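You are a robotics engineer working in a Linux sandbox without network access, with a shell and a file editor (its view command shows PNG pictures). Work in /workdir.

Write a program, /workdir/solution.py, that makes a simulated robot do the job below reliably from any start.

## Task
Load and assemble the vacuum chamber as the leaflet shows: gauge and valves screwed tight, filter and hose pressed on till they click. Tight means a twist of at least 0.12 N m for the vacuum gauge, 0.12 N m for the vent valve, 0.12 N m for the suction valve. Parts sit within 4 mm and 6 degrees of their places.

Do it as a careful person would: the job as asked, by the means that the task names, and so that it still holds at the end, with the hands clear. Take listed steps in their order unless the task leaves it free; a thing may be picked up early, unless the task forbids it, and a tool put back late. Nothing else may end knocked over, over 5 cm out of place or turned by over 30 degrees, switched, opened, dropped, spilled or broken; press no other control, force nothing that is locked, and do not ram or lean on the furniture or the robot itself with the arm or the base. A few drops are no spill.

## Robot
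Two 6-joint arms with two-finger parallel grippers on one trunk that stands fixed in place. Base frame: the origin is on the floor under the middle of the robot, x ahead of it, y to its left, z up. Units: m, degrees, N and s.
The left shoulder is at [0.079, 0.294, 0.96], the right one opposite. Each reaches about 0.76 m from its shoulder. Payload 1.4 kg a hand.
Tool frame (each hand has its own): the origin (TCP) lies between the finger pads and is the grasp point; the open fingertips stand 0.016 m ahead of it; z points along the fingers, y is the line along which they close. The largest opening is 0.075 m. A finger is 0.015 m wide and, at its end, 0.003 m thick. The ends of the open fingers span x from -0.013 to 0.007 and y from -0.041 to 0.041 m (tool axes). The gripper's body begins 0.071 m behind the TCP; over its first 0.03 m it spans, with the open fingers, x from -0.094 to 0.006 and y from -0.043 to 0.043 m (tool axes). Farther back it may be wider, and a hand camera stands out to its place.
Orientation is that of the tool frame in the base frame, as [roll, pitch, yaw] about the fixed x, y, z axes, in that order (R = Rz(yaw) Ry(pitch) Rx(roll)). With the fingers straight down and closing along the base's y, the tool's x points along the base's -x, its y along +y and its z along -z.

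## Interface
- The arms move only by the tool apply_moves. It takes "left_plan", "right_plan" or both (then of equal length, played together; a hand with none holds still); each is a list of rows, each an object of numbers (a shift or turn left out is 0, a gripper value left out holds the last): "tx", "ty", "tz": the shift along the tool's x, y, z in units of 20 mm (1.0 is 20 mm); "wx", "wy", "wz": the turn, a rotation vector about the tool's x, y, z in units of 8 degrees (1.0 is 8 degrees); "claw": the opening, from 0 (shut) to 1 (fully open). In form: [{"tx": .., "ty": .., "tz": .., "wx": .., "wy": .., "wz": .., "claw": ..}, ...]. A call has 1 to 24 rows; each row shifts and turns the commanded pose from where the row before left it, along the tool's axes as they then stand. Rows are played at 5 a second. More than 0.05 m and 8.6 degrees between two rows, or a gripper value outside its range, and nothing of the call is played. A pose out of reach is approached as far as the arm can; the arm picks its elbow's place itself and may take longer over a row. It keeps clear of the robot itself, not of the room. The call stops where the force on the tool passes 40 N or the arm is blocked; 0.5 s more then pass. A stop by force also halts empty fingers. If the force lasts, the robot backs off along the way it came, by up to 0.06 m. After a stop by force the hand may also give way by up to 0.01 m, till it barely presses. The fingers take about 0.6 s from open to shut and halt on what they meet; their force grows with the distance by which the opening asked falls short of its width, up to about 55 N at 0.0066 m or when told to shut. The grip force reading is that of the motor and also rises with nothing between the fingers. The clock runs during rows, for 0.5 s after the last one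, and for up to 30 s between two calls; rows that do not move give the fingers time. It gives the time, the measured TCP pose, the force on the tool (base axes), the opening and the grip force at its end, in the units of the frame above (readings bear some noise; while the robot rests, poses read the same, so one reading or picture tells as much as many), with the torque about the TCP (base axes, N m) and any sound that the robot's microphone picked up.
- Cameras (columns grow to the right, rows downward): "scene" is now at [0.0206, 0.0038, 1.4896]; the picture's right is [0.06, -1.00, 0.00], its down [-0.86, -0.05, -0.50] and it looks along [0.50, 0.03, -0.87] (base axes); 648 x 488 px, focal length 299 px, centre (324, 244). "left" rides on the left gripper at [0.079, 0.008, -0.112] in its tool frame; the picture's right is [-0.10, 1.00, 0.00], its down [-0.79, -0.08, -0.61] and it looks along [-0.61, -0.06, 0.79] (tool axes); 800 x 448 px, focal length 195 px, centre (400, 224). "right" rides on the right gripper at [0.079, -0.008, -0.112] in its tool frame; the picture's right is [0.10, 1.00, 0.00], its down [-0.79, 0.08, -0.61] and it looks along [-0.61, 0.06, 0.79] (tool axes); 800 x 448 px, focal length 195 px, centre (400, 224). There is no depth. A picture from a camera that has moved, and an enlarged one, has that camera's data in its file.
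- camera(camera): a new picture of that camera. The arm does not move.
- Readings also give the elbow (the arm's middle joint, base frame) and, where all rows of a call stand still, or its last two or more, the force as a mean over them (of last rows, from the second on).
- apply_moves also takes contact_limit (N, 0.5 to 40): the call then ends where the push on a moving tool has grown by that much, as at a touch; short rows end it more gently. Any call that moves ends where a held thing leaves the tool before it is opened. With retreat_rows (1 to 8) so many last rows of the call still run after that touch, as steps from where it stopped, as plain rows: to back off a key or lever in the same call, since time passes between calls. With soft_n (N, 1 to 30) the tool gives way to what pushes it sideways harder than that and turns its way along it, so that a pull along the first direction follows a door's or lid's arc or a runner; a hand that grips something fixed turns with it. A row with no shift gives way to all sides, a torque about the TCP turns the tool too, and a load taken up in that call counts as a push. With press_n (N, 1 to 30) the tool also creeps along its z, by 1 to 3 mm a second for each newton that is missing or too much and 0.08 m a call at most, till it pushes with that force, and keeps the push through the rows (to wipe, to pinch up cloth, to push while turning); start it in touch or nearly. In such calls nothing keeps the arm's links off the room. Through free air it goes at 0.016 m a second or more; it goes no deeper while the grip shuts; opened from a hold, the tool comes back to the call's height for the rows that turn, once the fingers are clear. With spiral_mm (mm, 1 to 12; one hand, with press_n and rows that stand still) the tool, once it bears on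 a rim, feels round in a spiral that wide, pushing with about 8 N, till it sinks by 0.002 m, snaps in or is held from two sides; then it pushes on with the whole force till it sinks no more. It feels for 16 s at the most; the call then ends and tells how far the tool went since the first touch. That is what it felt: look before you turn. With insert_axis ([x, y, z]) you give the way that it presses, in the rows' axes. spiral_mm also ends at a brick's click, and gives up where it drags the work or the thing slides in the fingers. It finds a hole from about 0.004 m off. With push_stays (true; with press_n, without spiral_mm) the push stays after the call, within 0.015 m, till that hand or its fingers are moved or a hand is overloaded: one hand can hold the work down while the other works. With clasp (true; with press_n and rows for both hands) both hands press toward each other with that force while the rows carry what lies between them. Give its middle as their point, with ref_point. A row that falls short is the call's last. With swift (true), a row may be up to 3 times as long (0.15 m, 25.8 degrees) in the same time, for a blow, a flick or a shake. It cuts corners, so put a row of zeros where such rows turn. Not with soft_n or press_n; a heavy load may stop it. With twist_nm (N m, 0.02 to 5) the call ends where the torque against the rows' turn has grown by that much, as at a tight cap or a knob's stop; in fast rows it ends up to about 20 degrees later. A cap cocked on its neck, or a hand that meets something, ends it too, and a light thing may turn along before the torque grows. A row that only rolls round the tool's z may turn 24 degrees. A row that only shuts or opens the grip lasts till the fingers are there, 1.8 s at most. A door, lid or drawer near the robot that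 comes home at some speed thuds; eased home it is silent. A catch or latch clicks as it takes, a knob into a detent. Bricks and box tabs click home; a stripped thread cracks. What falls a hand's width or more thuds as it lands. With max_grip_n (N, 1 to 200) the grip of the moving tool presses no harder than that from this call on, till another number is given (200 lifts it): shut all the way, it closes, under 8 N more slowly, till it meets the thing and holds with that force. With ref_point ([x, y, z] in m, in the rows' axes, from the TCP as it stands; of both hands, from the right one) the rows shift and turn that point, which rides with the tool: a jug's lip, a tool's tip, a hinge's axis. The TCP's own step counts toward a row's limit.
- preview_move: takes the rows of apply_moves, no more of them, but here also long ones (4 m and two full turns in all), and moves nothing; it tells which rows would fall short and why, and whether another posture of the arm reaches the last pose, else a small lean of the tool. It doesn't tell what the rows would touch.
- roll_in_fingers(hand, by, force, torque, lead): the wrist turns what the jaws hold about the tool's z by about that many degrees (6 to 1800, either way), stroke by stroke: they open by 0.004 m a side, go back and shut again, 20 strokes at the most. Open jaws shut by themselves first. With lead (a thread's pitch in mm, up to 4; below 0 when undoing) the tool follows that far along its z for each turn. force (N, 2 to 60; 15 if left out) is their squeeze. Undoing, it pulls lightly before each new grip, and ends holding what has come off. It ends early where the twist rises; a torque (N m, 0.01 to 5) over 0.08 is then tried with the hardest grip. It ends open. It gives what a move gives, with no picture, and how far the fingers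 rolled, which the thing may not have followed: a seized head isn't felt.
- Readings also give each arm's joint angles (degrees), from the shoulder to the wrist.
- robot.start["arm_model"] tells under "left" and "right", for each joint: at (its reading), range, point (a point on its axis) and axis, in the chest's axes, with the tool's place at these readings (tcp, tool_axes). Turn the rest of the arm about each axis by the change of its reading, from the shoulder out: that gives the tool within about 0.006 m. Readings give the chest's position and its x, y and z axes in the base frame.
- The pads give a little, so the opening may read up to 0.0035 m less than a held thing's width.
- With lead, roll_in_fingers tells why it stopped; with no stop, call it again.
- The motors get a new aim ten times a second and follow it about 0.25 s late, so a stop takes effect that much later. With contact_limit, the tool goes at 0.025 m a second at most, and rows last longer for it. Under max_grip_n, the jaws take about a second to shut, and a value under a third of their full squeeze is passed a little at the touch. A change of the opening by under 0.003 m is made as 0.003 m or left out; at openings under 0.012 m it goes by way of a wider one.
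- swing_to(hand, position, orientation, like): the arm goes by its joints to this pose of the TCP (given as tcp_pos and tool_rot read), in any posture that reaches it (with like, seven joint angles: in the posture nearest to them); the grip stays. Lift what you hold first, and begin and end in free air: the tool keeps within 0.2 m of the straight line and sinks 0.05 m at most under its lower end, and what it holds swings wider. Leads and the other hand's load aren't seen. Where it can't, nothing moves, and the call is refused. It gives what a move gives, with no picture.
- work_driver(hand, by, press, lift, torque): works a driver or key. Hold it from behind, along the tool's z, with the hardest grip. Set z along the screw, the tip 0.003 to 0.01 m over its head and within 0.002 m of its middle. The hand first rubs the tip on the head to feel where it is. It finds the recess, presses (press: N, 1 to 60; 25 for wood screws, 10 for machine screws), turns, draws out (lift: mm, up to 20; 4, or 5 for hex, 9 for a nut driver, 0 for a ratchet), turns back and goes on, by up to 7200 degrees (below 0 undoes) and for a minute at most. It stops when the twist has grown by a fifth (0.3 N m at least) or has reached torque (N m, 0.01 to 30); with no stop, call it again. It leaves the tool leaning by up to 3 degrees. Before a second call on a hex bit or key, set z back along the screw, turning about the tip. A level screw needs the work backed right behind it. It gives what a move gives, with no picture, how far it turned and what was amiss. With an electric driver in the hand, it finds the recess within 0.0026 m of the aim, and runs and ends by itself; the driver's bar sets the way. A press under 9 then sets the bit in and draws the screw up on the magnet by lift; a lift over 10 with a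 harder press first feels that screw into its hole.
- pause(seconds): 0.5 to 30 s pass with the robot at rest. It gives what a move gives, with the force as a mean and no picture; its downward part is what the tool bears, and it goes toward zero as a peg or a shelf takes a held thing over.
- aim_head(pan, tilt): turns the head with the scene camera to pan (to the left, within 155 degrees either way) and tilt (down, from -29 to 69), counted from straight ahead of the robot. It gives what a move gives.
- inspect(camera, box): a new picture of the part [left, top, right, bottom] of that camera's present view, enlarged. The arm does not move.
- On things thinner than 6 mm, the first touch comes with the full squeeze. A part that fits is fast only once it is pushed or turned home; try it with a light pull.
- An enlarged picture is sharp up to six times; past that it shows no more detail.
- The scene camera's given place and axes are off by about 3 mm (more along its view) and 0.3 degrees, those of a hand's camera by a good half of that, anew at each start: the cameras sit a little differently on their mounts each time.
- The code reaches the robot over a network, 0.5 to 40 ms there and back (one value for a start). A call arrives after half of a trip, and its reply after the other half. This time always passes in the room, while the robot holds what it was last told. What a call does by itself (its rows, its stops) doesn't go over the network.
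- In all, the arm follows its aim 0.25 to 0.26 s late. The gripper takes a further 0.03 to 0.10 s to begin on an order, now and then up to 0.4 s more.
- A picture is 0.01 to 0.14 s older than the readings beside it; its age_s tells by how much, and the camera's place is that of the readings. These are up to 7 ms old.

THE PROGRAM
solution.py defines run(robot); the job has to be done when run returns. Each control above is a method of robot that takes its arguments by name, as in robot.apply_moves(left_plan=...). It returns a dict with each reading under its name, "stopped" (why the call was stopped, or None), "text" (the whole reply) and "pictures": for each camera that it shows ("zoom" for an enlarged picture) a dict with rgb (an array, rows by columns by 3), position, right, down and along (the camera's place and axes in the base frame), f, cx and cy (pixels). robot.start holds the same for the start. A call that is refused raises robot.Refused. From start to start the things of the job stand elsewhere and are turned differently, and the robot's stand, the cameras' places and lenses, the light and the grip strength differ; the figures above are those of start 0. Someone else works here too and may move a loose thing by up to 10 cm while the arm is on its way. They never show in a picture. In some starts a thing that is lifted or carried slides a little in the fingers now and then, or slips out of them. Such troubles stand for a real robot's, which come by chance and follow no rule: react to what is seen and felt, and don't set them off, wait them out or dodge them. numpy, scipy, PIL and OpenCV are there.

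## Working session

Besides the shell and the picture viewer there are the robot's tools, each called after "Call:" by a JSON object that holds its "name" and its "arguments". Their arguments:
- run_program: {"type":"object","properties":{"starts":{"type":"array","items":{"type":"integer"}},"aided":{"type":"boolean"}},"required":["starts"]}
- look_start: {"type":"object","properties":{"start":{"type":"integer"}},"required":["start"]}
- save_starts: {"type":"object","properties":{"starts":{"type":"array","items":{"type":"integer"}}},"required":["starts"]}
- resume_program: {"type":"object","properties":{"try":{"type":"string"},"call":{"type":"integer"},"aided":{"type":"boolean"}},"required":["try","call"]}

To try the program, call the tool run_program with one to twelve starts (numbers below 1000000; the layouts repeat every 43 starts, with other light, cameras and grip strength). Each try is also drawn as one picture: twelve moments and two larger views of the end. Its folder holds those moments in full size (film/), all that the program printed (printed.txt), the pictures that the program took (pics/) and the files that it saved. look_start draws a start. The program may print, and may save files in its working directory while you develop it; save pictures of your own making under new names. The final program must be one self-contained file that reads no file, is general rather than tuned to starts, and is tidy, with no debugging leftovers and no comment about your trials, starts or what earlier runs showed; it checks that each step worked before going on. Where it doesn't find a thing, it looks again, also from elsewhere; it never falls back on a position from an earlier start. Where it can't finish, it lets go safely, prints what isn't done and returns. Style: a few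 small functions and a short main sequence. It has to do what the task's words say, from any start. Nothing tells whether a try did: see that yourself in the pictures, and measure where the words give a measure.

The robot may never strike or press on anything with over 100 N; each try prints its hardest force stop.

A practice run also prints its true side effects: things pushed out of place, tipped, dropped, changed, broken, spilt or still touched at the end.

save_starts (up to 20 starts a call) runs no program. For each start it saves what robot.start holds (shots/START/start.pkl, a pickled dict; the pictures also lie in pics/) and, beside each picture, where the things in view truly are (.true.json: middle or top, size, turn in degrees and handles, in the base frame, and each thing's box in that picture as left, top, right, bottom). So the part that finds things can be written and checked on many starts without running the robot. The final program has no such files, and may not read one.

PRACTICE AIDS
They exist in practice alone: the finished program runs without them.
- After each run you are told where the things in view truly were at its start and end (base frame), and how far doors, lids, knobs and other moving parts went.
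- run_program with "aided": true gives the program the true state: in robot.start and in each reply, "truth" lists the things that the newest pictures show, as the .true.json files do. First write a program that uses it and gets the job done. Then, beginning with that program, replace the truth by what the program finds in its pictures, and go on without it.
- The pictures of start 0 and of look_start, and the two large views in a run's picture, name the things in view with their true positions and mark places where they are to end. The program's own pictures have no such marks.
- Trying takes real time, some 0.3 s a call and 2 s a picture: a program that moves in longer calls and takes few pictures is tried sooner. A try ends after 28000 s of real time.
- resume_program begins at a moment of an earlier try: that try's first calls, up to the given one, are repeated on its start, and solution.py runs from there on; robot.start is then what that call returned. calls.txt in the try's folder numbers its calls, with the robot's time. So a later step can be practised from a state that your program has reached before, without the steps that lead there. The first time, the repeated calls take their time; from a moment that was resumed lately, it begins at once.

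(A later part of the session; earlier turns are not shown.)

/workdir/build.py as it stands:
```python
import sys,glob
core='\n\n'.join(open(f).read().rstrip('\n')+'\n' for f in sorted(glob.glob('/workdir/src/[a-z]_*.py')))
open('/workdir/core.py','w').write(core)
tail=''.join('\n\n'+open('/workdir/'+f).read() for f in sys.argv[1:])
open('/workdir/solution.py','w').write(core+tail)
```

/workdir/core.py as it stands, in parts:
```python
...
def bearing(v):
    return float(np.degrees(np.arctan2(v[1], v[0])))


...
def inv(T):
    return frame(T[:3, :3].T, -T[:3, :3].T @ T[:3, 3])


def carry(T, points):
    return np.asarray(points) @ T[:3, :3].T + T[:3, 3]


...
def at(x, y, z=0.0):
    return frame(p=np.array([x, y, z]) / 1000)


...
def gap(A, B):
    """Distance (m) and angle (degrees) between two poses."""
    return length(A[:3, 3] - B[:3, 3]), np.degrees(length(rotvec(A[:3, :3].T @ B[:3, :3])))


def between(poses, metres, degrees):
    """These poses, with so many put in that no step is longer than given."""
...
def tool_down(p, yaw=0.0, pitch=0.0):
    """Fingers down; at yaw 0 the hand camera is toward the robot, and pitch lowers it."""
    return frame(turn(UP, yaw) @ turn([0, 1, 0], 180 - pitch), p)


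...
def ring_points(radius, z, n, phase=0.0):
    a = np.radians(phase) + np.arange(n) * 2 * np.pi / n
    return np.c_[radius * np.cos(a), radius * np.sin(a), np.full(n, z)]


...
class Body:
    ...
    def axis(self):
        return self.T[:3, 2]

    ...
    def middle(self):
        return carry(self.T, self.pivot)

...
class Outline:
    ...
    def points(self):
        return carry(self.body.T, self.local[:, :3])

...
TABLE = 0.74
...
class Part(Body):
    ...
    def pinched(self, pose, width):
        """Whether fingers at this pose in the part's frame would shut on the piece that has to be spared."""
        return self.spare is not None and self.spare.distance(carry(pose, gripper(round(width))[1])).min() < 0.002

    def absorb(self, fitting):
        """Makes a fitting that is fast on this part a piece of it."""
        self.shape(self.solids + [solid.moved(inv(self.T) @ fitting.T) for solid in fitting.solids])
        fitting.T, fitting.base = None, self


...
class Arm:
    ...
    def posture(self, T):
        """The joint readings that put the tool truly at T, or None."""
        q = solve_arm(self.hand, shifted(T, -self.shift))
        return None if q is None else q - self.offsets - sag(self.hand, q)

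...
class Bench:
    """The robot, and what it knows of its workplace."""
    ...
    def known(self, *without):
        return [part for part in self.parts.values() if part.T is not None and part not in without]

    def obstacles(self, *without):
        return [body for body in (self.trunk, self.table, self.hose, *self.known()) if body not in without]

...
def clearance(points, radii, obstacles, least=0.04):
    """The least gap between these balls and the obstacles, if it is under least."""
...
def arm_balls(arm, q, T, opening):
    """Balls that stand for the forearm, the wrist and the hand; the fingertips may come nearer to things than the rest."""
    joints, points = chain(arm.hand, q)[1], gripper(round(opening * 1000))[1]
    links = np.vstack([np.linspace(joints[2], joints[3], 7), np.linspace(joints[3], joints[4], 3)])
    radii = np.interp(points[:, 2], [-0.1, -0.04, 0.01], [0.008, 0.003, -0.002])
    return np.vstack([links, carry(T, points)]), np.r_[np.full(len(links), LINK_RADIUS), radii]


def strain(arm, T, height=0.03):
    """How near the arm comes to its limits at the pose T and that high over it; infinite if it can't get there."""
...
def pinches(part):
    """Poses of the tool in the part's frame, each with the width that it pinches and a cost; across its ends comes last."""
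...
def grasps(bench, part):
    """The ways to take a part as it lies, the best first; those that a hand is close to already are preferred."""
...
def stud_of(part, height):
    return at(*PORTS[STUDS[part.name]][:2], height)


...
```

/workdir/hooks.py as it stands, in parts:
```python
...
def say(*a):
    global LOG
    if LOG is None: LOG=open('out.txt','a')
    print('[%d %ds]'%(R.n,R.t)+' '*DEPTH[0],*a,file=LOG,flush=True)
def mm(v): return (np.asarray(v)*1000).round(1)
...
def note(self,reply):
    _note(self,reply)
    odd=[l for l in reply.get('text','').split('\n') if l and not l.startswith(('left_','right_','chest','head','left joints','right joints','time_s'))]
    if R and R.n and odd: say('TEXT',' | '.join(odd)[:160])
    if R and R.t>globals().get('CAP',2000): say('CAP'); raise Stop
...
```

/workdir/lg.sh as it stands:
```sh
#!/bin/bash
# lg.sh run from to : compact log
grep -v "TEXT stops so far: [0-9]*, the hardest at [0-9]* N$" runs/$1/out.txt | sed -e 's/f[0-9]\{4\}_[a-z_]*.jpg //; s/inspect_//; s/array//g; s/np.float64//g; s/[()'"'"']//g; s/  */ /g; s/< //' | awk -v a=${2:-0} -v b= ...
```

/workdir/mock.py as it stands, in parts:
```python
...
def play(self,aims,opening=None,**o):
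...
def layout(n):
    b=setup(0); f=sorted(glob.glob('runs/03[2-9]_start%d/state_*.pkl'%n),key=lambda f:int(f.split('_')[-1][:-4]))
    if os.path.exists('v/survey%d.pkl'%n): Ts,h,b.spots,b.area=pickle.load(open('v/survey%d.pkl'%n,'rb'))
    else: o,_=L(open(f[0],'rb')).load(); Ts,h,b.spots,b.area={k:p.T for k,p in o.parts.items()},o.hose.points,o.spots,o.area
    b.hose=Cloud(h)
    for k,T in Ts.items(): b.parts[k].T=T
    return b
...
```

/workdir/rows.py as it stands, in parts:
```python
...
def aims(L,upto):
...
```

```bash
cd /workdir; W=190 ./lg.sh 032_start23 | grep "approach left\|approach right\|approach s\|approach f\|approach g\|approach l" | grep -v "> " | head -12; W=190 ./lg.sh 032_start23 523 | grep -v "> \|STATE" | tail -42; ls runs/032_start23 | grep -v "^case\|^f0" | head -20
```

```text
[583 1637s] load left [0.81], [2.2 7.5 1.1] tilt 1/2, w 12.2
[584 1637s] chamber left pot [0.58, 0.41, 0.88, 0.68], [3.7 6.8 3.2] tilt 0/0, yaw -90.8/-91.0, rel [-60.5 -14.2 130.6]
[589 1653s] load left [0.8], [2.2 7.4 3.2] tilt 0/0, w 12.2
[590 1653s] chamber left pot [0.66, 0.56, 0.71, 0.87], [3.8 6.9 5.2] tilt 0/0, yaw -90.8/-91.0, rel [-0.5 -0.7 88.8]
[595 1660s] chamber left pot [0.48, 0.56, 0.72, 0.89], [3.4 7.5 5.8] tilt 0/0, yaw -90.8/-91.0, None
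[596 1660s] sits left gasket pot True, [0.75], [3.1 7.6 3.6] tilt 0/0, [0.7, 0.4, 0. ]
[596 1660s] DONE gasket
[599 1671s] part right lid [0.61], [5. 7.3 2.4] tilt 1/0
[602 1681s] part right lid [0.61], [6.3 6.4 2.6] tilt 1/0
[606 1687s] load right [0.58], [6.4 4.2 4.1] tilt 2/2, w 24.4
[608 1692s] load right [0.57], [ 6.6 10.1 7.6] tilt 4/4, w 24.4
[609 1692s] chamber right gasket [0.25, 0.43, 0.0, 0.63, 0.0], [ 5.4 11.3 5.2] tilt 0/0, yaw -20.8/-107.0, rel [-15.5 32.5 34.4]
[616 1715s] load right [0.57], [4.6 6.9 6. ] tilt 2/1, w 24.4
[617 1715s] chamber right gasket [0.8, 0.0, 0.0, 0.0, 0.01], [4.2 6.6 3.9] tilt 0/0, yaw -20.8/-107.0, rel [-2. 5.2 21.1]
[623 1735s] load right [0.58], [4.7 6.4 6.1] tilt 0/1, w 24.4
[624 1735s] chamber right gasket [0.79, 0.0, 0.0, 0.0, 0.02], [4.1 6.4 4. ] tilt 0/0, yaw -20.8/-107.0, rel [-0.6 0.7 21. ]
[629 1741s] chamber right gasket [0.0, 0.0, 0.0, 0.0, 0.0], [4.1 6.4 2.6] tilt 0/0, yaw -20.8/-107.0, None
[630 1741s] sits right lid gasket True, [0.61], [3.7 8.1 6.1] tilt 0/0, [-2.6, -1.4, 0. ]
[630 1741s] DONE lid
[641 1749s] survey pump ? leaf 8 pot 7 hold 8 gaug 8 suct 9 vent 8 filt 8 coup 5
[644 1781s] part right gauge [0.65], [ 4.6 8.4 -0.8] tilt 179/180
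[647 1792s] part right gauge [0.63], [ 4.7 7.8 -0.7] tilt 179/180
[651 1799s] load right [0.61], [4.8 6.5 1.6] tilt 179/179, w 46.5
[654 1808s] load right [0.65], [4.2 7.4 2. ] tilt 105/106, w 46.5
[664 1839s] TROUBLE in part the gauge is not where it was
[664 1839s] part left gauge [0.04], [ 4. 33. 10.8] tilt 105/68
[664 1839s] TROUBLE in approach the gauge is not where it was
[664 1839s] approach ? TypeError"NoneType object is not subscriptable"
[664 1839s] TROUBLE in stand_on the gauge is not where it was
[664 1839s] cpu 672
[665 1839s] END chamber pot [0. 0. 0.] -91.0 0
[665 1839s] END cup carrier [ 2. -1. -2.] -90.0 0
[665 1839s] END silicone cup [ 3. 41. -3.] 25.0 0
[665 1839s] END silicone cup [ 2. -43. -3.] 168.0 0
[665 1839s] END rim gasket [ 1. 0. 39.] -107.0 0
[665 1839s] END chamber lid [ 0. 1. 60.] -91.0 0
[665 1839s] END vacuum gauge [-104. -197. -22.] -161.0 68
[665 1839s] END vent valve [ 43. -432. -32.] -7.0 91
[665 1839s] END suction valve [ 44. -335. -32.] -178.0 91
[665 1839s] END air filter [ -39. -402. -33.] -69.0 92
[665 1839s] END hose coupler [-106. 353. -31.] 154.0 90
[665 1839s] END fittings holder [ 99. -260. -30.] -89.0 0
calls.txt
film
film.png
log.pkl
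out.txt
pics
printed.txt
solution.py
state_161.pkl
state_244.pkl
state_30.pkl
state_326.pkl
state_407.pkl
state_490.pkl
state_525.pkl
state_572.pkl
state_597.pkl
state_61.pkl
state_641.pkl
state_79.pkl
```

```bash
cd /workdir; cat mock.py; cat p3.py | head -40; cat src/dev.py
```

```text
"""dry run of the whole job with ideal arms, on surveyed layouts"""
from d1 import *; import core, traceback, glob, io, os
G=vars(core); out=[]; clock=[0.0]; VERB=os.environ.get('V')
def say(x):
    out.append(x)
    if VERB: print('%5d'%clock[0],x,flush=True)
def txt(arm,T): return '%s%+.0f'%(arm.hand[0],np.degrees(np.arctan2(-T[2,0],-T[2,2])))
def play(self,aims,opening=None,**o):
    poses=between([self.aim,*aims],0.045,8.3); clock[0]+=0.2*(len(poses)-1)+0.5*(1+(len(poses)-2)//24)
    q=solve_arm(self.hand,poses[-1])
    if q is None: raise Trouble('MOCK reach')
    self.aim=self.read=poses[-1]; self.q=q; self.reply={'text':''}
    if opening is not None:
        self.width=opening
        if opening==0:
            clock[0]+=1; p=min([p for p in B.known() if p.holds],key=lambda p:min(abs(length(carry(inv(p.T),self.tool[:3,3])-[0,0,h[1]/1000])-h[0]/1000)+(p.base is not None and p.name=='gasket') for h in p.holds))
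            self.width=(p.holds[0][2]/1000 if p.level or abs(self.tool[:3,1]@p.axis)<0.7 else 2*p.pivot[2])-0.001
def aim_for(self,q,drive=0,press=0):
    if press>17: self.clicked=True
    return chain(self.hand,np.clip(q,*JOINT_RANGE.T))[0]
Arm.play=play; Arm.aim_for=aim_for; Arm.look=lambda *a:None
def load_(b,a): a.load.T=a.tool@a.held
def part_(b,a,p):
    if not p.level and p.hull[:,2].min()<TABLE+0.02 and 100<angle(p.axis,UP)<110:
        T=p.T; p.T=lying_at(p,p.middle,turn(np.cross(UP,p.axis),p.rests[0]-angle(p.axis,UP))@T[:3,:3])
def sits_(b,a,p,base,off,*k): p.T=base.T@off; return True
_wind=wind
def wind_(arm,start,sweep,loose):
    g,s=_wind(arm,start,sweep,loose); return g,0.86*1080-loose+g>1040
def survey_(b):
    park(b); b.parts['lid'].base and setattr(b,'spots',SP)
def stop(b,p,m):
    if under_hose(b,p.p,p.corners[:,0].max()-0.004)>=10:
        say('HOSE'); m(b,p)
        if p.name=='carrier': b.hose=Cloud([])
G.update(inspect_load=load_,inspect_part=part_,inspect_chamber=lambda *a:0,sits=sits_,wind=wind_,survey=survey_,spin_to_fit=lambda *a:0,uncover=stop)
def wrap_(name,f):
    old=G[name]
    def g(*a,**k):
        f(*a,**k); return old(*a,**k)
    G[name]=g
wrap_('pick',lambda b,g,*a:say(txt(g.arm,g.part.T@g.pose)))
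wrap_('lay_down',lambda b,a,goal:say('^' if goal[2,2]>0.9 else '_'))
wrap_('line_up',lambda b,a,base,o:say('>'+txt(a,base.T@o@inv(a.held))[1:]))
wrap_('true_up',lambda b,lid:setattr(lid,'T',yawed(lid.T,-4)) if len(lid.solids)>24 else 0)
class L(pickle.Unpickler):
    def persistent_load(s,n): return G.get(n)
def layout(n):
    b=setup(0); f=sorted(glob.glob('runs/03[2-9]_start%d/state_*.pkl'%n),key=lambda f:int(f.split('_')[-1][:-4]))
    if os.path.exists('v/survey%d.pkl'%n): Ts,h,b.spots,b.area=pickle.load(open('v/survey%d.pkl'%n,'rb'))
    else: o,_=L(open(f[0],'rb')).load(); Ts,h,b.spots,b.area={k:p.T for k,p in o.parts.items()},o.hose.points,o.spots,o.area
    b.hose=Cloud(h)
    for k,T in Ts.items(): b.parts[k].T=T
    return b
if __name__=='__main__':
  for n in map(int,sys.argv[1:]):
    B=b=layout(n); del out[:]; clock[0]=0; t0=time.time()
    g=np.array([(x,y,TABLE) for x in np.arange(0.2,0.7,0.036) for y in np.arange(-0.5,0.6,0.036)]); SP=g[(b.area.find_simplex(g[:,None,:2]+ring_points(0.02,0,4)[:,:2])>=0).all(1)]
    for step,names in STAGES:
        if step is screw_on: survey_(b)
        for name in names:
            if os.environ.get('UPTO') and name==os.environ['UPTO']: break
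            p=b.parts[name]; say('|'+name[:4])
            if p.T is None: say('UNSEEN'); p.T=frame(p=(0.3,-0.3,TABLE))
            try: step(b,p)
            except Trouble as e:
                say('FAIL(%s: %s)'%('/'.join(f.name for f in traceback.extract_tb(e.__traceback__)[1:] if f.name not in('g','stop')),e))
                for a in b.arms: a.load=None
                try: clear_hands(b)
                except Trouble as e: say('FAIL2(%s)'%e)
                if step in (screw_on,press_on) and p.T is not None: p.T=b.parts['lid'].T@stud_of(p,20.7 if step is screw_on else 61.4); b.parts['lid'].absorb(p)
        if os.environ.get('UPTO') in names: break
    print(n,'%.0fs/%.0fs'%(time.time()-t0,clock[0]),' '.join(out),flush=True)
from d1 import *; import core, collections
def late(n,upto):
    b=setup(n); Ts,h,b.spots,b.area=pickle.load(open('v/survey%d.pkl'%n,'rb')); h=h[np.linalg.norm(h-Ts['suction valve'][:3,3],axis=1)>0.06]; b.hose=Cloud(h); P=b.parts
    for k,T in Ts.items(): P[k].T=T
    pot=P['pot']
    for k,o in (('carrier',at(0,0,6)),('first cup',at(42,0,10)),('second cup',at(-42,0,10)),('gasket',at(0,0,74.5)),('lid',at(0,0,83))): P[k].T=pot.T@o; P[k].base=pot
    g=np.array([(x,y,TABLE) for x in np.arange(0.2,0.7,0.036) for y in np.arange(-0.5,0.6,0.036)]); b.spots=g[(b.area.find_simplex(g[:,None,:2]+ring_points(0.02,0,4)[:,:2])>=0).all(1)]
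    for k in ('gauge','suction valve','vent valve','filter'):
        if k==upto: break
        P[k].T=P['lid'].T@stud_of(P[k],61.4 if k=='filter' else 20.7); P['lid'].absorb(P[k])
    return b,P[upto]
def goals_of(b,p): return [(b.parts['lid'].T@o,c) for o,c in any_turn(stud_of(p,72 if p.name in('filter','coupler') else 25.5))]
def txt(arm,T): return '%s %s p%.0f y%.0f side%.2f'%(arm.hand[0],(T[:3,3]*1000).round(),np.degrees(np.arctan2(-T[2,0],-T[2,2])),wrap(bearing(T[:3,1])-90),T[2,1])
if __name__=='__main__':
  for n,name in ((3,'vent valve'),(5,'coupler'),(6,'coupler'),(6,'vent valve'),(15,'gauge'),(15,'coupler')):
    b,p=late(n,name); print(n,name,p.middle.round(3),'axis',p.axis.round(2),'x',p.T[:3,0].round(2),'pot',b.parts['pot'].p.round(3),'leaflet',b.parts['leaflet'].p.round(2),round(bearing(b.parts['leaflet'].T[:3,0])))
    why=collections.Counter()
    for (deep,w,worse),arm in product(pinches(p),b.arms):
        T=p.T@deep
        if T[2,2]>-0.55 or abs(T[2,1])>0.3: continue
        if strain(arm,T)==np.inf: why[arm.hand[0],'reach']+=1; continue
        T=T@at(0,0,-7)
        if p.pinched(inv(p.T)@T,w): why[arm.hand[0],'spare']+=1; continue
        balls=arm_balls(arm,arm.posture(T),T,(w+7)/1000); o=min(b.obstacles(p),key=lambda o:clearance(*balls,[o]))
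        why[arm.hand[0],getattr(o,'name',type(o).__name__),round(1000*clearance(*balls,[o])/3)*3]+=1
    print('   ',dict(why))
    for k in range(3):
        o=grasps(b,p); G=goals_of(b,p); m=best_move(b,o,G)
        if m: print('    direct',txt(m[0].arm,p.T@m[0].pose),'->',txt(m[0].arm,m[1]@m[0].pose)); break
        m=best_move(b,o[:60],stopovers(b,p,G))
        if not m: break
        print('    via',len(o),txt(m[0].arm,p.T@m[0].pose),'->',txt(m[0].arm,m[1]@m[0].pose),'axis',m[1][:3,2].round(2),'x',m[1][:3,0].round(2)); p.T=m[1]
"""development helpers: logging proxy"""
import pickle, time, numpy as np
np.set_printoptions(precision=4,suppress=True,linewidth=170)
class Log:
    def __init__(self, robot):
        self._r=robot; self.start=robot.start; self.Refused=robot.Refused; self.n=0; self.npic=0
        self.f=open('log.pkl','wb'); self.tag=''; self.t=0; self.truth=robot.start.get('truth') or []; self.peak=''
        self._dump('start',{},robot.start)
    def _dump(self,name,k,r):
        c={a:b for a,b in r.items() if a!='pictures'}
        c['pictures']={a:{x:y for x,y in b.items() if x!='rgb'} for a,b in r.get('pictures',{}).items()}
        pickle.dump(dict(n=self.n,call=name,args=k,reply=c,npic=self.npic,tag=self.tag,real=time.time()),self.f); self.f.flush()
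    def __getattr__(self,name):
        fn=getattr(self._r,name)
        def call(**k):
            r=fn(**k); self.n+=1; self.last=r; self.t=r.get('time_s',self.t)
            if r.get('pictures') and r.get('truth'): self.truth=r['truth']+[t for t in self.truth if t['name'] not in [u['name'] for u in r['truth']]]
            if name=='apply_moves' and len(k.get('left_plan',k.get('right_plan')))>3:
                h='left' if 'left_plan' in k else 'right'; self.peak='F %s M %s'%(r[h+'_wrist_force'],r[h+'_moment'])
            if r.get('pictures'): self.npic+=1
            self._dump(name,k,r); return r
        return call
def load(path):
    out=[]
    with open(path+'/log.pkl','rb') as f:
        while True:
            try: out.append(pickle.load(f))
            except EOFError: return out
def pics(path):
    import cv2,glob
    files=sorted(glob.glob(path+'/pics/*.png'),key=lambda f:int(f.split('/')[-1].split('_')[0])); out=[]; last=None
    byk={}
    for f in files: byk.setdefault(f.split('_')[-1][:-4],[]).append(f)
    L=load(path)
    need={}
    for e in L:
        for c in e['reply']['pictures']: need[c]=need.get(c,0)+1
    for c in byk: byk[c]=byk[c][max(0,len(byk[c])-need.get(c,0)):]
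    for e in L:
        if 'left_tcp_pos' in e['reply']: last=e['reply']
        for c,p in e['reply']['pictures'].items():
            if not byk.get(c): continue
            f=byk[c].pop(0)
            out.append(dict(p,rgb=cv2.imread(f)[:,:,::-1].copy(),n=e['n'],tag=e['tag'],cam=e['args'].get('camera',c),kind=c,state=last,file=f,truth=e['reply'].get('truth')))
    return out
def draw(pic,outlines,scale=1,gain=1.0):
    import cv2
    im=cv2.convertScaleAbs(cv2.resize(np.ascontiguousarray(pic.rgb[:,:,::-1]),None,fx=scale,fy=scale,interpolation=cv2.INTER_CUBIC),alpha=gain)
    for o in outlines:
        if o.picture is not pic or not len(o.local): continue
        off,cl=o.offsets(3)
        for (u,v),f,c in zip((o.pixels()+0.5)*scale-0.5,off,cl):
            cv2.circle(im,(int(u*16),int(v*16)),14,(0,255,0) if abs(f)<1.3 and c>0.3 else (255,0,255),-1,cv2.LINE_AA,4)
    return im
```

View /workdir/runs/032_start23/film.png

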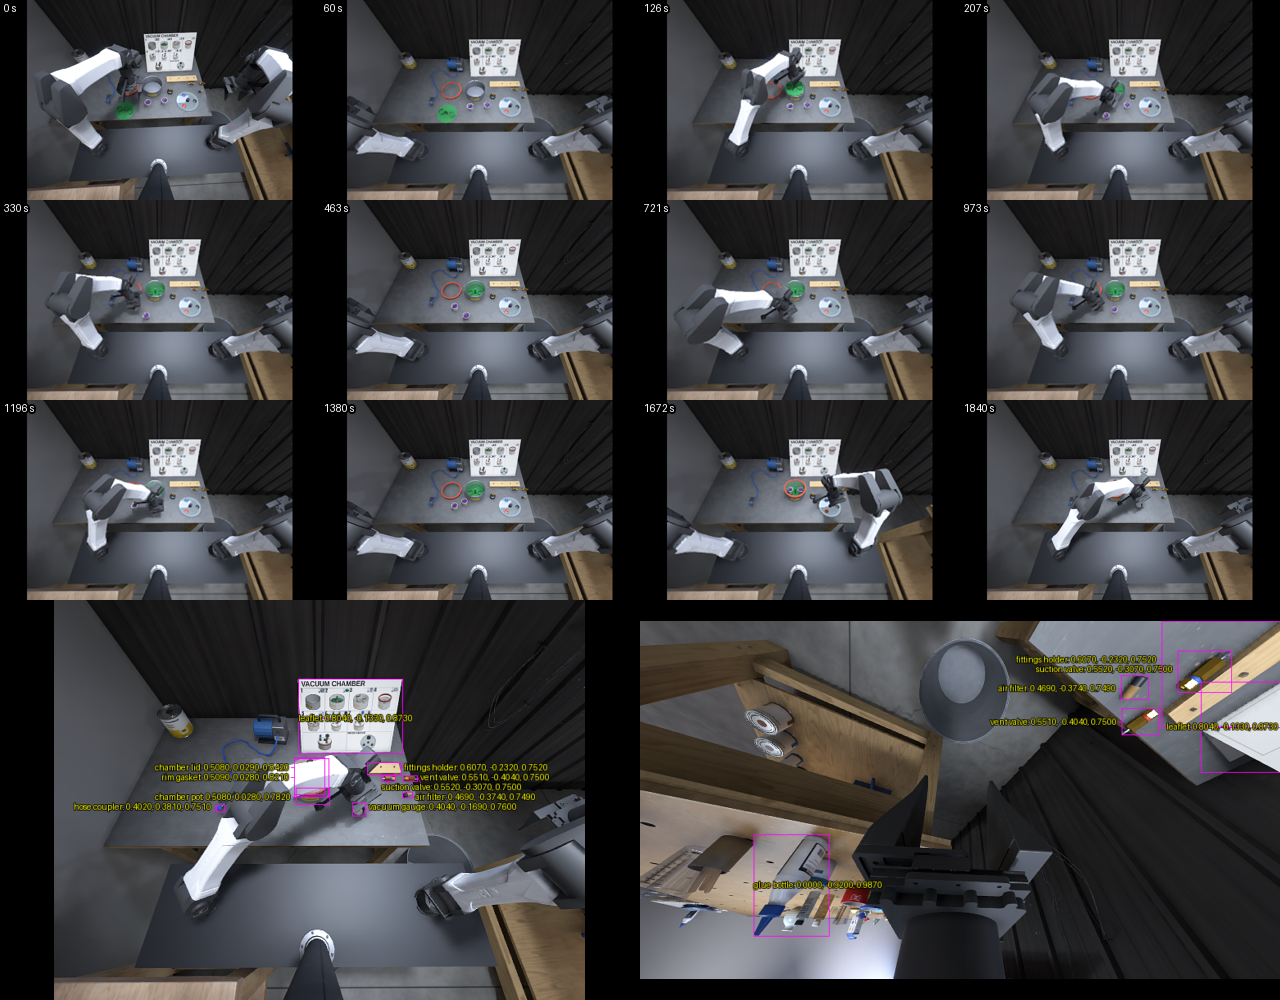

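```bash
cd /workdir; W=200 ./lg.sh 032_start23 60 170 | grep "approach" | grep -v "> approach"; W=200 ./lg.sh 032_start23 490 525 | grep "approach" | grep -v "> approach";  W=200 ./lg.sh 032_start23 641 670 | grep "approach" | grep -v "> approach"; time V=1 UPTO=gasket python mock.py 23 | tail -30
```

```text
[63 193s] approach first cup left [367. 70. 793.] pitch 20 yaw -30 cost 0.4 open 67 hold [ 0. 0. 50.] -> left [514. 78. 803.] pitch 20 yaw -90
[82 257s] approach second cup left [379. -53. 796.] pitch 20 yaw -90 cost 0.4 open 67 hold [ 0. 0. 50.] -> left [514. 78. 803.] pitch 20 yaw -90
[99 313s] approach second cup left [372. 189. 792.] pitch 20 yaw -90 cost 0.4 open 67 hold [ 0. 0. 50.] -> left [514. 78. 803.] pitch 20 yaw -90
[116 367s] approach second cup left [369. 188. 793.] pitch 19 yaw -60 cost 0.4 open 67 hold [ 0. 0. 50.] -> left [514. 78. 803.] pitch 20 yaw -90
[133 411s] approach second cup left [370. 190. 793.] pitch 20 yaw -60 cost 0.4 open 67 hold [ 0. 0. 50.] -> left [514. 78. 803.] pitch 20 yaw -90
[163 499s] approach first cup left [368. 188. 792.] pitch 19 yaw -30 cost 0.4 open 67 hold [ 0. 0. 50.] -> left [514. 78. 803.] pitch 20 yaw -90
[492 1412s] approach first cup left [411. 117. 798.] pitch 20 yaw -45 cost 0.6 open 69 hold [ 0. 0. 56.] -> left [514. 78. 809.] pitch 20 yaw -85
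[644 1781s] approach gauge right [ 483. -113. 756.] pitch 41 yaw 92 cost 2.2 open 72 hold [-0. -5.8 31.1] -> right [ 404. -129. 775.] pitch -35 yaw -60
[664 1839s] TROUBLE in approach the gauge is not where it was
[664 1839s] approach ? TypeError"NoneType object is not subscriptable"
    0 |carr
    4 l+20
   13 >+20
   30 |firs
   33 l+20
   41 >+20
   54 |seco
   63 r+30
   71 >+30
23 28s/87s |carr l+20 >+20 |firs l+20 >+20 |seco r+30 >+30
real	0m28.373s
user	0m28.278s
sys	0m0.200s
```

```bash
cd /workdir; cp -r src old/src4; cat > x6.py <<'EOF'
def show(tag,arm,aim):
    say(tag,'aim-read',mm(aim[:3,3]-arm.read[:3,3]),'%.1f deg'%gap(aim,arm.read)[1],'read',mm(arm.read[:3,3]),'F',arm.reply[arm.hand+'_wrist_force'],arm.reply['stopped'])
def null(arm):
    g=lambda n:arm.reply[arm.hand+'_'+n]; before=arm.read
    try:
        arm.note(R.swing_to(hand=arm.hand,position=list(map(float,g('tcp_pos'))),orientation=list(map(float,g('tool_rot'))),like=list(map(float,g('joint angles'))))); arm.aim=before
    except R.Refused as e: say('REFUSED',e)
    show('null',arm,before)
def raw(arm,aims,**o):
    s=arm.play(aims,**o); arm.aim=aims[-1]; show('raw %s'%s,arm,arm.aim)
def _run(robot):
    b=Bench(robot); arm=b.arms[0]; go=lambda p,**o:raw(arm,between([arm.aim,tool_down(p,0,o.pop('pitch',0))],o.pop('step',0.03),7)[1:],**o)
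    go([0.33,0.42,0.95]); null(arm); go([0.33,0.42,0.93])
    say('--- out of reach, keep aim'); go([0.33,0.42,1.12]); go([0.33,0.42,0.93])
    say('--- out of reach, null'); null(arm); go([0.33,0.42,1.12]); null(arm); go([0.33,0.42,0.93])
    say('--- far'); null(arm); go([0.70,0.42,0.95]); go([0.33,0.42,0.93]); null(arm)
    say('--- contact, aim=read'); go([0.27,0.44,0.80],opening=0); go([0.27,0.44,0.72],contact_limit=10,step=0.005); arm.aim=arm.read; go([0.27,0.44,0.82]); null(arm)
    say('--- contact, null'); go([0.27,0.44,0.80]); go([0.27,0.44,0.72],contact_limit=10,step=0.005); null(arm); go([0.27,0.44,0.82]); null(arm)
    say('--- force stop, null'); go([0.27,0.44,0.80]); go([0.27,0.44,0.70],step=0.004); null(arm); go([0.27,0.44,0.82]); null(arm)
    say('--- force stop, aim=read'); go([0.27,0.44,0.80]); go([0.27,0.44,0.70],step=0.004); arm.aim=arm.read; go([0.27,0.44,0.82]); null(arm)
    say('--- near body'); go([0.30,0.2,0.97]); go([0.16,0.1,0.93]); null(arm); go([0.30,0.2,0.97])
EOF
python build.py hooks.py x6.py; python - <<'EOF'
import pickle,glob,sys
sys.path.insert(0,'/workdir')
from mock import *
b=layout(4) if 0 else layout(23)
for p in b.known(): print(p.name,p.middle.round(2))
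print(b.hose.points[np.linalg.norm(b.hose.points[:,:2]-[0.27,0.44],axis=1).argmin()])
EOF
```

```text
carrier [0.33 0.25 0.77]
gasket [0.54 0.24 0.75]
pump [0.81 0.23 0.81]
leaflet [ 0.79 -0.13  0.87]
first cup [0.37 0.07 0.77]
second cup [ 0.38 -0.05  0.77]
lid [ 0.39 -0.24  0.76]
pot [0.51 0.04 0.79]
holder [ 0.61 -0.23  0.75]
gauge [ 0.48 -0.11  0.76]
suction valve [ 0.56 -0.3   0.75]
vent valve [ 0.56 -0.4   0.75]
filter [ 0.47 -0.37  0.75]
coupler [0.4  0.38 0.76]
[0.438 0.39  0.748]
```

```bash
cd /workdir; sed -i 's/0.27,0.44/0.32,0.50/g' x6.py; python build.py hooks.py x6.py
```

```text
(no output)
```

Call:
{"name": "run_program", "arguments": {"starts": [23], "aided": true}}

```text
start 23: the program ran to its end; ended at 58 s after 38 calls; force stops 0; side effects: none; picture: runs/033_start23/film.png
truly, at the start (base frame, m): chamber pot middle [0.508, 0.028, 0.782], turned -91.0 degrees; cup carrier middle [0.328, 0.242, 0.774], turned -106.0 degrees; silicone cup middle [0.365, 0.063, 0.769], turned 28.0 degrees; silicone cup middle [0.375, -0.061, 0.769], turned 161.0 degrees; rim gasket middle [0.54, 0.234, 0.747], turned -85.0 degrees; chamber lid middle [0.383, -0.246, 0.76], turned 173.0 degrees; vacuum gauge middle [0.478, -0.116, 0.764], turned 33.0 degrees; vent valve middle [0.551, -0.404, 0.75], turned -7.0 degrees; suction valve middle [0.552, -0.307, 0.75], turned -178.0 degrees; air filter middle [0.469, -0.374, 0.749], turned -69.0 degrees; hose coupler middle [0.402, 0.381, 0.751], turned 154.0 degrees; fittings holder middle [0.607, -0.232, 0.752], turned -89.0 degrees
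truly, at the end (base frame, m): chamber pot middle [0.508, 0.028, 0.782], turned -91.0 degrees; cup carrier middle [0.328, 0.242, 0.774], turned -106.0 degrees; silicone cup middle [0.365, 0.063, 0.769], turned 28.0 degrees; silicone cup middle [0.375, -0.061, 0.769], turned 161.0 degrees; rim gasket middle [0.54, 0.234, 0.747], turned -85.0 degrees; chamber lid middle [0.383, -0.246, 0.76], turned 173.0 degrees; vacuum gauge middle [0.478, -0.116, 0.764], turned 33.0 degrees; vent valve middle [0.551, -0.404, 0.75], turned -7.0 degrees; suction valve middle [0.552, -0.307, 0.75], turned -178.0 degrees; air filter middle [0.469, -0.374, 0.749], turned -69.0 degrees; hose coupler middle [0.402, 0.381, 0.751], turned 154.0 degrees; vacuum hose middle [0.66, 0.342, 0.753]; fittings holder middle [0.607, -0.232, 0.752], turned -89.0 degrees
```

```bash
cd /workdir; W=210 ./lg.sh 033_start23 | grep -v END
```

```text
[1 2s] raw None aim-read [ 1.6 -0.8 -0.5] 0.5 deg read [328.4 420.8 950.5] F [-2.2, -1.0, -1.0] None
[2 3s] null aim-read [ 0.2 0. -0.2] 0.1 deg read [328.2 420.8 950.7] F [0.6, 0.0, -0.1] None
[3 4s] raw None aim-read [-1.3 -0.8 -5.3] 0.7 deg read [331.3 420.8 935.3] F [0.2, 0.2, 1.1] None
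[3 4s] --- out of reach, keep aim
[4 5s] TEXT left hand out of reach, approached as far as the arm can: row 4 row 4: joint 4 at its end 1 is at the shoulder; short by 0.014 m and 0.0 degrees
[4 5s] raw out of reach aim-read [ 2.1 0.5 94.4] 0.3 deg read [ 327.9 419.5 1025.6] F [-0.4, -0.9, -0.4] None
[5 7s] raw None aim-read [-3.8 -1.5 90.7] 0.9 deg read [333.8 421.5 839.3] F [0.4, 0.5, 2.2] None
[5 7s] --- out of reach, null
[6 8s] null aim-read [ 0.4 -0.6 -0.3] 0.1 deg read [333.4 422.1 839.6] F [0.5, 0.2, 0.6] None
[7 10s] TEXT left hand out of reach, approached as far as the arm can: row 7 row 7: joint 4 at its end 1 is at the shoulder; short by 0.008 m and 0.0 degrees
[7 10s] raw out of reach aim-read [-0.5 -0.5 94.6] 0.5 deg read [ 330.5 420.5 1025.4] F [-0.9, -1.5, -2.5] None
[8 10s] null aim-read [-0.3 0.2 0. ] 0.1 deg read [ 330.8 420.3 1025.4] F [0.1, -0.2, 0.7] None
[9 12s] raw None aim-read [ 1.2 -0.8 -0.9] 0.3 deg read [328.8 420.8 930.9] F [3.4, -0.3, 1.0] None
[9 12s] --- far
[10 12s] null aim-read [0.3 0.5 0.4] 0.2 deg read [328.5 420.3 930.5] F [-0.6, -0.4, -0.4] None
[11 14s] TEXT left hand out of reach, approached as far as the arm can: row 6 row 6: joint 4 at its end 1 is at the shoulder; short by 0.024 m and 0.0 degrees
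[11 14s] raw out of reach aim-read [217.9 -4.6 16. ] 2.5 deg read [482.1 424.6 934. ] F [-6.2, -1.4, -2.8] None
[12 17s] raw None aim-read [221.6 -4.2 16.3] 0.7 deg read [108.4 424.2 913.7] F [2.7, 0.0, 0.1] None
[13 18s] null aim-read [ 0.4 -0.5 -0.1] 0.1 deg read [108. 424.7 913.8] F [-0.4, 0.0, -0.8] None
[13 18s] --- contact, aim=read
[14 20s] raw None aim-read [ 3.1 0.6 -3.1] 0.4 deg read [316.9 499.4 803.1] F [-3.2, -2.7, 0.3] None
[15 24s] TEXT stopped in row 14 left hand: the force on the tool changed by as much as was asked; the commanded pose now lies on the rows line, as far along as the tool go
[15 24s] raw stopped in row 14 left hand: the force on the tool changed by as much as was asked; the commanded pose now lies on the rows line, as far along as the tool got aim-read [ -1.6 -2.2 -37.5] 0.6 deg re
[16 25s] raw None aim-read [2.5 1.4 6.6] 0.4 deg read [317.5 498.6 813.4] F [-0.3, 0.0, -2.3] None
[17 25s] null aim-read [-0.8 -0.4 -0.4] 0.1 deg read [318.3 499. 813.8] F [1.3, 1.1, 0.3] None
[17 25s] --- contact, null
[18 26s] raw None aim-read [-2.9 -2.4 -4.5] 0.7 deg read [322.9 502.4 804.5] F [-0.8, -0.1, 1.0] None
[19 30s] TEXT stopped in row 15 left hand: the force on the tool changed by as much as was asked; the commanded pose now lies on the rows line, as far along as the tool go
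[19 30s] raw stopped in row 15 left hand: the force on the tool changed by as much as was asked; the commanded pose now lies on the rows line, as far along as the tool got aim-read [ -2.3 -2.6 -37.3] 0.5 deg re
[20 30s] null aim-read [ 0.7 -0.7 -0.2] 0.2 deg read [321.6 503.3 757.5] F [-1.9, -1.0, -0.1] None
[21 31s] raw None aim-read [2.4 1.3 4.3] 0.7 deg read [317.6 498.7 815.7] F [-0.2, -0.3, -1.3] None
[22 32s] null aim-read [ 0.3 -0.4 0.5] 0.1 deg read [317.3 499.1 815.2] F [-1.5, -1.4, -0.3] None
[22 32s] --- force stop, null
[23 33s] raw None aim-read [-2.7 -1.8 -4.4] 0.8 deg read [322.7 501.8 804.4] F [1.1, 0.8, 0.1] None
[25 39s] raw None aim-read [ -1.3 -3.1 -51.8] 1.6 deg read [321.3 503.1 751.8] F [-1.7, -3.1, 31.5] None
[26 40s] null aim-read [-0.7 0.1 -5. ] 0.3 deg read [322. 503. 756.8] F [0.7, -0.5, 4.2] None
[27 41s] raw None aim-read [3.7 1.3 6.4] 1.0 deg read [316.3 498.7 813.6] F [2.3, 0.7, -1.8] None
[28 42s] null aim-read [-0.1 0.5 0.5] 0.1 deg read [316.4 498.2 813.1] F [-1.3, -0.5, 0.0] None
[28 42s] --- force stop, aim=read
[29 42s] raw None aim-read [-2.6 -1.3 -3.6] 0.8 deg read [322.6 501.3 803.6] F [1.7, 0.5, -0.6] None
[31 49s] raw None aim-read [ -1.9 -3.1 -52.1] 1.1 deg read [321.9 503.1 752.1] F [-2.2, -2.8, 31.3] None
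[32 50s] raw None aim-read [ 3. 3.8 53.5] 0.5 deg read [317. 496.2 766.5] F [2.7, 1.1, -2.5] None
[33 51s] null aim-read [0.1 0.7 0.7] 0.1 deg read [316.9 495.5 765.8] F [0.1, 0.5, -0.3] None
[33 51s] --- near body
[34 53s] raw None aim-read [ 2.6 2.6 -1.1] 0.7 deg read [297.4 197.4 971.1] F [-3.4, 1.0, -1.4] None
[35 55s] raw None aim-read [ 1.9 2.1 -1.1] 0.7 deg read [158.1 97.9 931.1] F [1.4, -0.9, 0.6] None
[36 56s] null aim-read [ 0.1 -0.2 0.1] 0.1 deg read [158. 98.1 931. ] F [-0.5, -0.1, -0.3] None
[37 58s] raw None aim-read [ 2.2 -2.4 -0.4] 0.3 deg read [297.8 202.4 970.4] F [-3.4, 1.2, -1.6] None
[37 58s] cpu 0
```

```bash
cd /workdir; cat > p4.py <<'EOF'
from mock import *; import collections
def late(n,upto):
    b=layout(n); P=b.parts; pot=P['pot']
    for k,o in (('carrier',at(0,0,6)),('first cup',at(42,0,10)),('second cup',at(-42,0,10)),('gasket',at(0,0,74.5)),('lid',at(0,0,83))): P[k].T=pot.T@o; P[k].base=pot
    g=np.array([(x,y,TABLE) for x in np.arange(0.2,0.7,0.036) for y in np.arange(-0.5,0.6,0.036)]); b.spots=g[(b.area.find_simplex(g[:,None,:2]+ring_points(0.02,0,4)[:,:2])>=0).all(1)]
    for k in ('gauge','suction valve','vent valve','filter'):
        if k==upto: break
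        P[k].T=P['lid'].T@stud_of(P[k],61.4 if k=='filter' else 20.7); P['lid'].absorb(P[k])
    return b,P[upto]
def why(b,p):
    w_=collections.Counter()
    for (deep,w,worse),arm in product(pinches(p),b.arms):
        T=p.T@deep
        if T[2,2]>-0.55 or abs(T[2,1])>0.3: continue
        if strain(arm,T)==np.inf: w_[arm.hand[0]+' reach']+=1; continue
        T=T@at(0,0,-7)
        if p.pinched(inv(p.T)@T,w): w_[arm.hand[0]+' spare']+=1; continue
        balls=arm_balls(arm,arm.posture(T),T,(w+7)/1000); o=min(b.obstacles(p),key=lambda o:clearance(*balls,[o]))
        w_['%s %s %d'%(arm.hand[0],getattr(o,'name',type(o).__name__),round(1000*clearance(*balls,[o])/5)*5)]+=1
    return dict(w_)
if __name__=='__main__':
  for n in (0,1,2,3,5,6,7,8,9,10,11,12,13,14,15,16,17,18,20,21,23,25):
    b,p=late(n,'coupler'); o=grasps(b,p); print(n,'pot',b.parts['pot'].p[:2].round(2),'coupler',p.middle.round(3),'axis',round(bearing(p.axis)),'barb',p.T[:3,0].round(1),len(o),o and round(o[0].cost,1),'' if o else why(b,p),flush=True)
  for n,name in ((3,'vent valve'),(25,'filter')):
    b,p=late(n,name); print(n,name,p.middle.round(3),p.axis.round(2),'pot',b.parts['pot'].p.round(3),why(b,p)); b=layout(n); p=b.parts[name]; print('  early',len(grasps(b,p)),why(b,p))
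EOF
python build.py; time python p4.py
```

```text
0 pot [0.44 0.02] coupler [0.427 0.369 0.75 ] axis -105 barb [-1.   0.3 -0.1] 40 2.4 
1 pot [0.5  0.02] coupler [0.375 0.389 0.752] axis 22 barb [ 0.4 -0.9  0. ] 16 2.6 
2 pot [ 0.36 -0.07] coupler [0.344 0.293 0.759] axis -171 barb [-0.   0.1 -1. ] 117 0.8 
3 pot [0.38 0.02] coupler [0.363 0.457 0.752] axis -128 barb [-0.8  0.6  0. ] 40 2.4 
5 pot [ 0.41 -0.07] coupler [0.552 0.011 0.752] axis 171 barb [0.2 1.  0. ] 0 [] {'l reach': 243, 'r reach': 245, 'l spare': 29, 'r spare': 23, 'l lid -15': 2, 'r lid -15': 7, 'l lid -10': 1, 'r lid -10': 1, 'r gasket -5': 1, 'l lid -20': 3, 'r lid -20': 1}
6 pot [ 0.38 -0.08] coupler [0.195 0.341 0.751] axis -28 barb [-0.5 -0.9  0. ] 0 [] {'l spare': 126, 'r reach': 277, 'l Body -30': 7, 'l Body -50': 1, 'l reach': 130, 'l Body -60': 2, 'l Body -45': 1, 'l Body -20': 2, 'l Body -25': 1, 'l Body -35': 6, 'l Body -70': 1, 'r Body -35': 1, 'l Body -40': 1}
7 pot [0.41 0.13] coupler [0.293 0.45  0.752] axis -64 barb [-0.9 -0.4  0.1] 37 2.4 
8 pot [0.47 0.02] coupler [0.487 0.493 0.758] axis -167 barb [-0.2  0.5 -0.9] 66 1.0 
9 pot [0.45 0.04] coupler [0.289 0.386 0.75 ] axis 131 barb [ 0.7  0.7 -0.1] 30 2.4 
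10 pot [ 0.36 -0.09] coupler [0.267 0.352 0.755] axis -106 barb [ 1.  -0.2  0.1] 24 2.3 
11 pot [0.44 0.06] coupler [0.238 0.412 0.758] axis 97 barb [ 0.5  0.  -0.9] 102 1.2 
12 pot [0.45 0.12] coupler [0.425 0.608 0.751] axis -74 barb [-1.  -0.3 -0. ] 25 2.4 
13 pot [0.42 0.01] coupler [0.291 0.401 0.752] axis 8 barb [ 0.1 -1.   0.1] 10 2.6 
14 pot [0.37 0.11] coupler [0.521 0.183 0.759] axis 127 barb [ 0.4  0.2 -0.9] 39 1.0 
15 pot [ 0.34 -0.07] coupler [0.347 0.409 0.753] axis -31 barb [-0.5 -0.9  0.1] 21 2.8 
16 pot [ 0.38 -0.  ] coupler [0.348 0.38  0.757] axis -107 barb [ 1.  -0.2  0.1] 26 2.3 
17 pot [0.47 0.05] coupler [0.294 0.35  0.752] axis 30 barb [ 0.5 -0.9  0.1] 10 2.5 
18 pot [0.47 0.04] coupler [0.295 0.412 0.758] axis 90 barb [ 0.5  0.  -0.9] 156 1.3 
20 pot [0.36 0.01] coupler [0.503 0.104 0.758] axis 47 barb [ 0.4 -0.3 -0.9] 28 1.4 
21 pot [0.49 0.02] coupler [0.298 0.339 0.752] axis -2 barb [-0.  -1.   0.2] 10 2.6 
23 pot [0.51 0.04] coupler [0.398 0.384 0.759] axis 62 barb [ 0.  0. -1.] 117 0.8 
25 pot [0.49 0.09] coupler [0.359 0.595 0.752] axis -142 barb [-0.6  0.8 -0. ] 36 2.4 
3 vent valve [0.529 0.024 0.751] [-0.97 -0.24 -0.07] pot [0.384 0.019 0.74 ] {'l reach': 236, 'r reach': 241, 'l lid -15': 28, 'r lid -15': 19, 'l lid -25': 6, 'r lid -25': 7, 'l lid -30': 3, 'l lid -20': 4, 'r lid -20': 3, 'l lid -35': 3, 'r lid -30': 4, 'r lid -35': 2, 'l lid -40': 2, 'r lid -40': 2, 'l lid -45': 1, 'r lid -45': 1, 'r lid 0': 1, 'r Body -20': 1, 'r lid -5': 1, 'r filter -5': 1, 'r gasket 0': 1, 'l gasket -5': 2, 'l lid -10': 1, 'r lid -10': 2}
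  early 14 {'l reach': 236, 'r reach': 241, 'l pot 5': 1, 'l pot 0': 5, 'r pot 0': 5, 'l pot -5': 12, 'r pot -5': 9, 'l pot -10': 14, 'r pot -10': 19, 'l Body 0': 9, 'l leaflet -5': 1, 'r Body 0': 2, 'l Body -20': 8, 'r Body -20': 9, 'r filter -5': 1}
25 filter [0.612 0.006 0.75 ] [ 0.83  0.56 -0.06] pot [0.488 0.092 0.74 ] {'l reach': 254, 'r reach': 257, 'l lid -30': 1, 'l lid -10': 10, 'r lid -10': 8, 'r pot 0': 4, 'r Body 0': 3, 'r gasket 0': 1, 'r Body -5': 5, 'l Body -30': 4, 'l Body -10': 3, 'l Body -15': 1, 'l lid -15': 5}
  early 0 {'l reach': 254, 'r reach': 257, 'l pot -10': 2, 'l gauge -15': 9, 'r gauge -15': 9, 'l gauge -10': 7, 'r gauge -10': 12, 'l Body -30': 4, 'l pot -5': 2}
real	0m25.285s
user	0m24.395s
sys	0m0.951s
```

```bash
cd /workdir; cat > p5.py <<'EOF'
from mock import *
ims=[]
for n in map(int,sys.argv[1:]):
    b=layout(n); im=np.full((380,520,3),255,np.uint8); P=lambda p:np.int32(np.c_[(0.68-p[:,1])*420,(0.95-p[:,0])*420])
    for p in b.known():
        for s in p.solids: cv2.polylines(im,[cv2.convexHull(P(carry(p.T,s.corners)))],True,{'red':(0,0,255),'green':(0,160,0),'blue':(255,0,0),'brass':(0,160,200)}.get(s.colour,(90,90,90)),1)
    for u in P(b.hose.points): im[u[1],max(0,u[0])]=(255,100,0)
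    for u in P(np.array(b.spots)): cv2.circle(im,tuple(u),1,(200,0,200),-1)
    cv2.polylines(im,[P(np.array([[0.171,0.425],[0.171,-0.425]]))],False,(0,0,0)); cv2.putText(im,str(n),(5,20),0,0.7,(0,0,0))
    ims.append(im)
while len(ims)%3: ims.append(ims[0]*0)
cv2.imwrite('v/m.png',np.vstack([np.hstack(ims[k:k+3]) for k in range(0,len(ims),3)]))
EOF
python p5.py 7 17 21 5 6 25; W=170 ./lg.sh 032_start21 30 110 | grep -v "STATE" | head -40
```

```text
[31 66s] part left coupler [0.75], [ -2.2 -14. 0.7] tilt 90/90
[31 66s] approach coupler left [301. 347. 758.] pitch 0 yaw 89 cost 2.1 open 56 hold [ 0.9 -6.9 16.2] -> left [231. 446. 758.] pitch -2 yaw 88
[31 66s] > pick
[34 106s] part left coupler [0.75], [-1.5 -3.7 -7.2] tilt 89/90
[38 116s] load left [0.82], [-1. -1.9 -4.5] tilt 88/88, w 32.5
[38 116s] > lay_down left
[38 116s] TROUBLE in lay_down a pose is out of the left arms reach
[38 116s] TROUBLE in lift_hose_off a pose is out of the left arms reach
[38 116s] > clear_hands
[38 116s] > put_back left
[56 135s] survey carr 8 gask 9 pump ? leaf 66 firs 7 seco 7 lid 7 pot 10 hold 8 gaug 7 suct 8 vent 11 filt 8 coup 15
[56 135s] > lift_hose_off carrier
[56 135s] > approach coupler
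[58 169s] part left coupler [0.66], [-2.9 -7.5 -5.6] tilt 93/90
[58 169s] TROUBLE in approach no hand can take the coupler toward its place
[58 169s] approach ? TypeError"NoneType object is not subscriptable"
[58 169s] TROUBLE in lift_hose_off no hand can take the coupler toward its place
[58 169s] > clear_hands
[70 180s] survey carr 8 gask 9 pump ? leaf 66 firs 7 seco 7 lid 7 pot 10 hold 8 gaug 7 suct 8 vent 11 filt 12 coup 15
[70 180s] > lift_hose_off carrier
[70 180s] > approach coupler
[72 215s] part left coupler [0.67], [-2.4 -3. -4. ] tilt 92/90
[72 215s] TROUBLE in approach no hand can take the coupler toward its place
[72 215s] approach ? TypeError"NoneType object is not subscriptable"
[72 215s] TROUBLE in lift_hose_off no hand can take the coupler toward its place
[72 215s] > clear_hands
[84 225s] survey carr 8 gask 9 pump ? leaf 67 firs 7 seco 7 lid 7 pot 10 hold 8 gaug 7 suct 7 vent 11 filt 11 coup 15
[84 225s] > lift_hose_off carrier
[84 225s] > approach coupler
[86 260s] part left coupler [0.67], [-2.1 -2.8 -4.4] tilt 92/90
[86 260s] TROUBLE in approach no hand can take the coupler toward its place
[86 260s] approach ? TypeError"NoneType object is not subscriptable"
[86 260s] TROUBLE in lift_hose_off no hand can take the coupler toward its place
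[86 260s] > clear_hands
[98 271s] survey carr 9 gask 9 pump ? leaf 67 firs 7 seco 7 lid 7 pot 10 hold 8 gaug 7 suct 7 vent 11 filt 8 coup 13
[98 271s] > lift_hose_off carrier
[98 271s] > approach coupler
[100 298s] part left coupler [0.68], [ -2.8 -14.8 3.3] tilt 91/90
[100 298s] TROUBLE in approach no hand can take the coupler toward its place
[100 298s] approach ? TypeError"NoneType object is not subscriptable"
```

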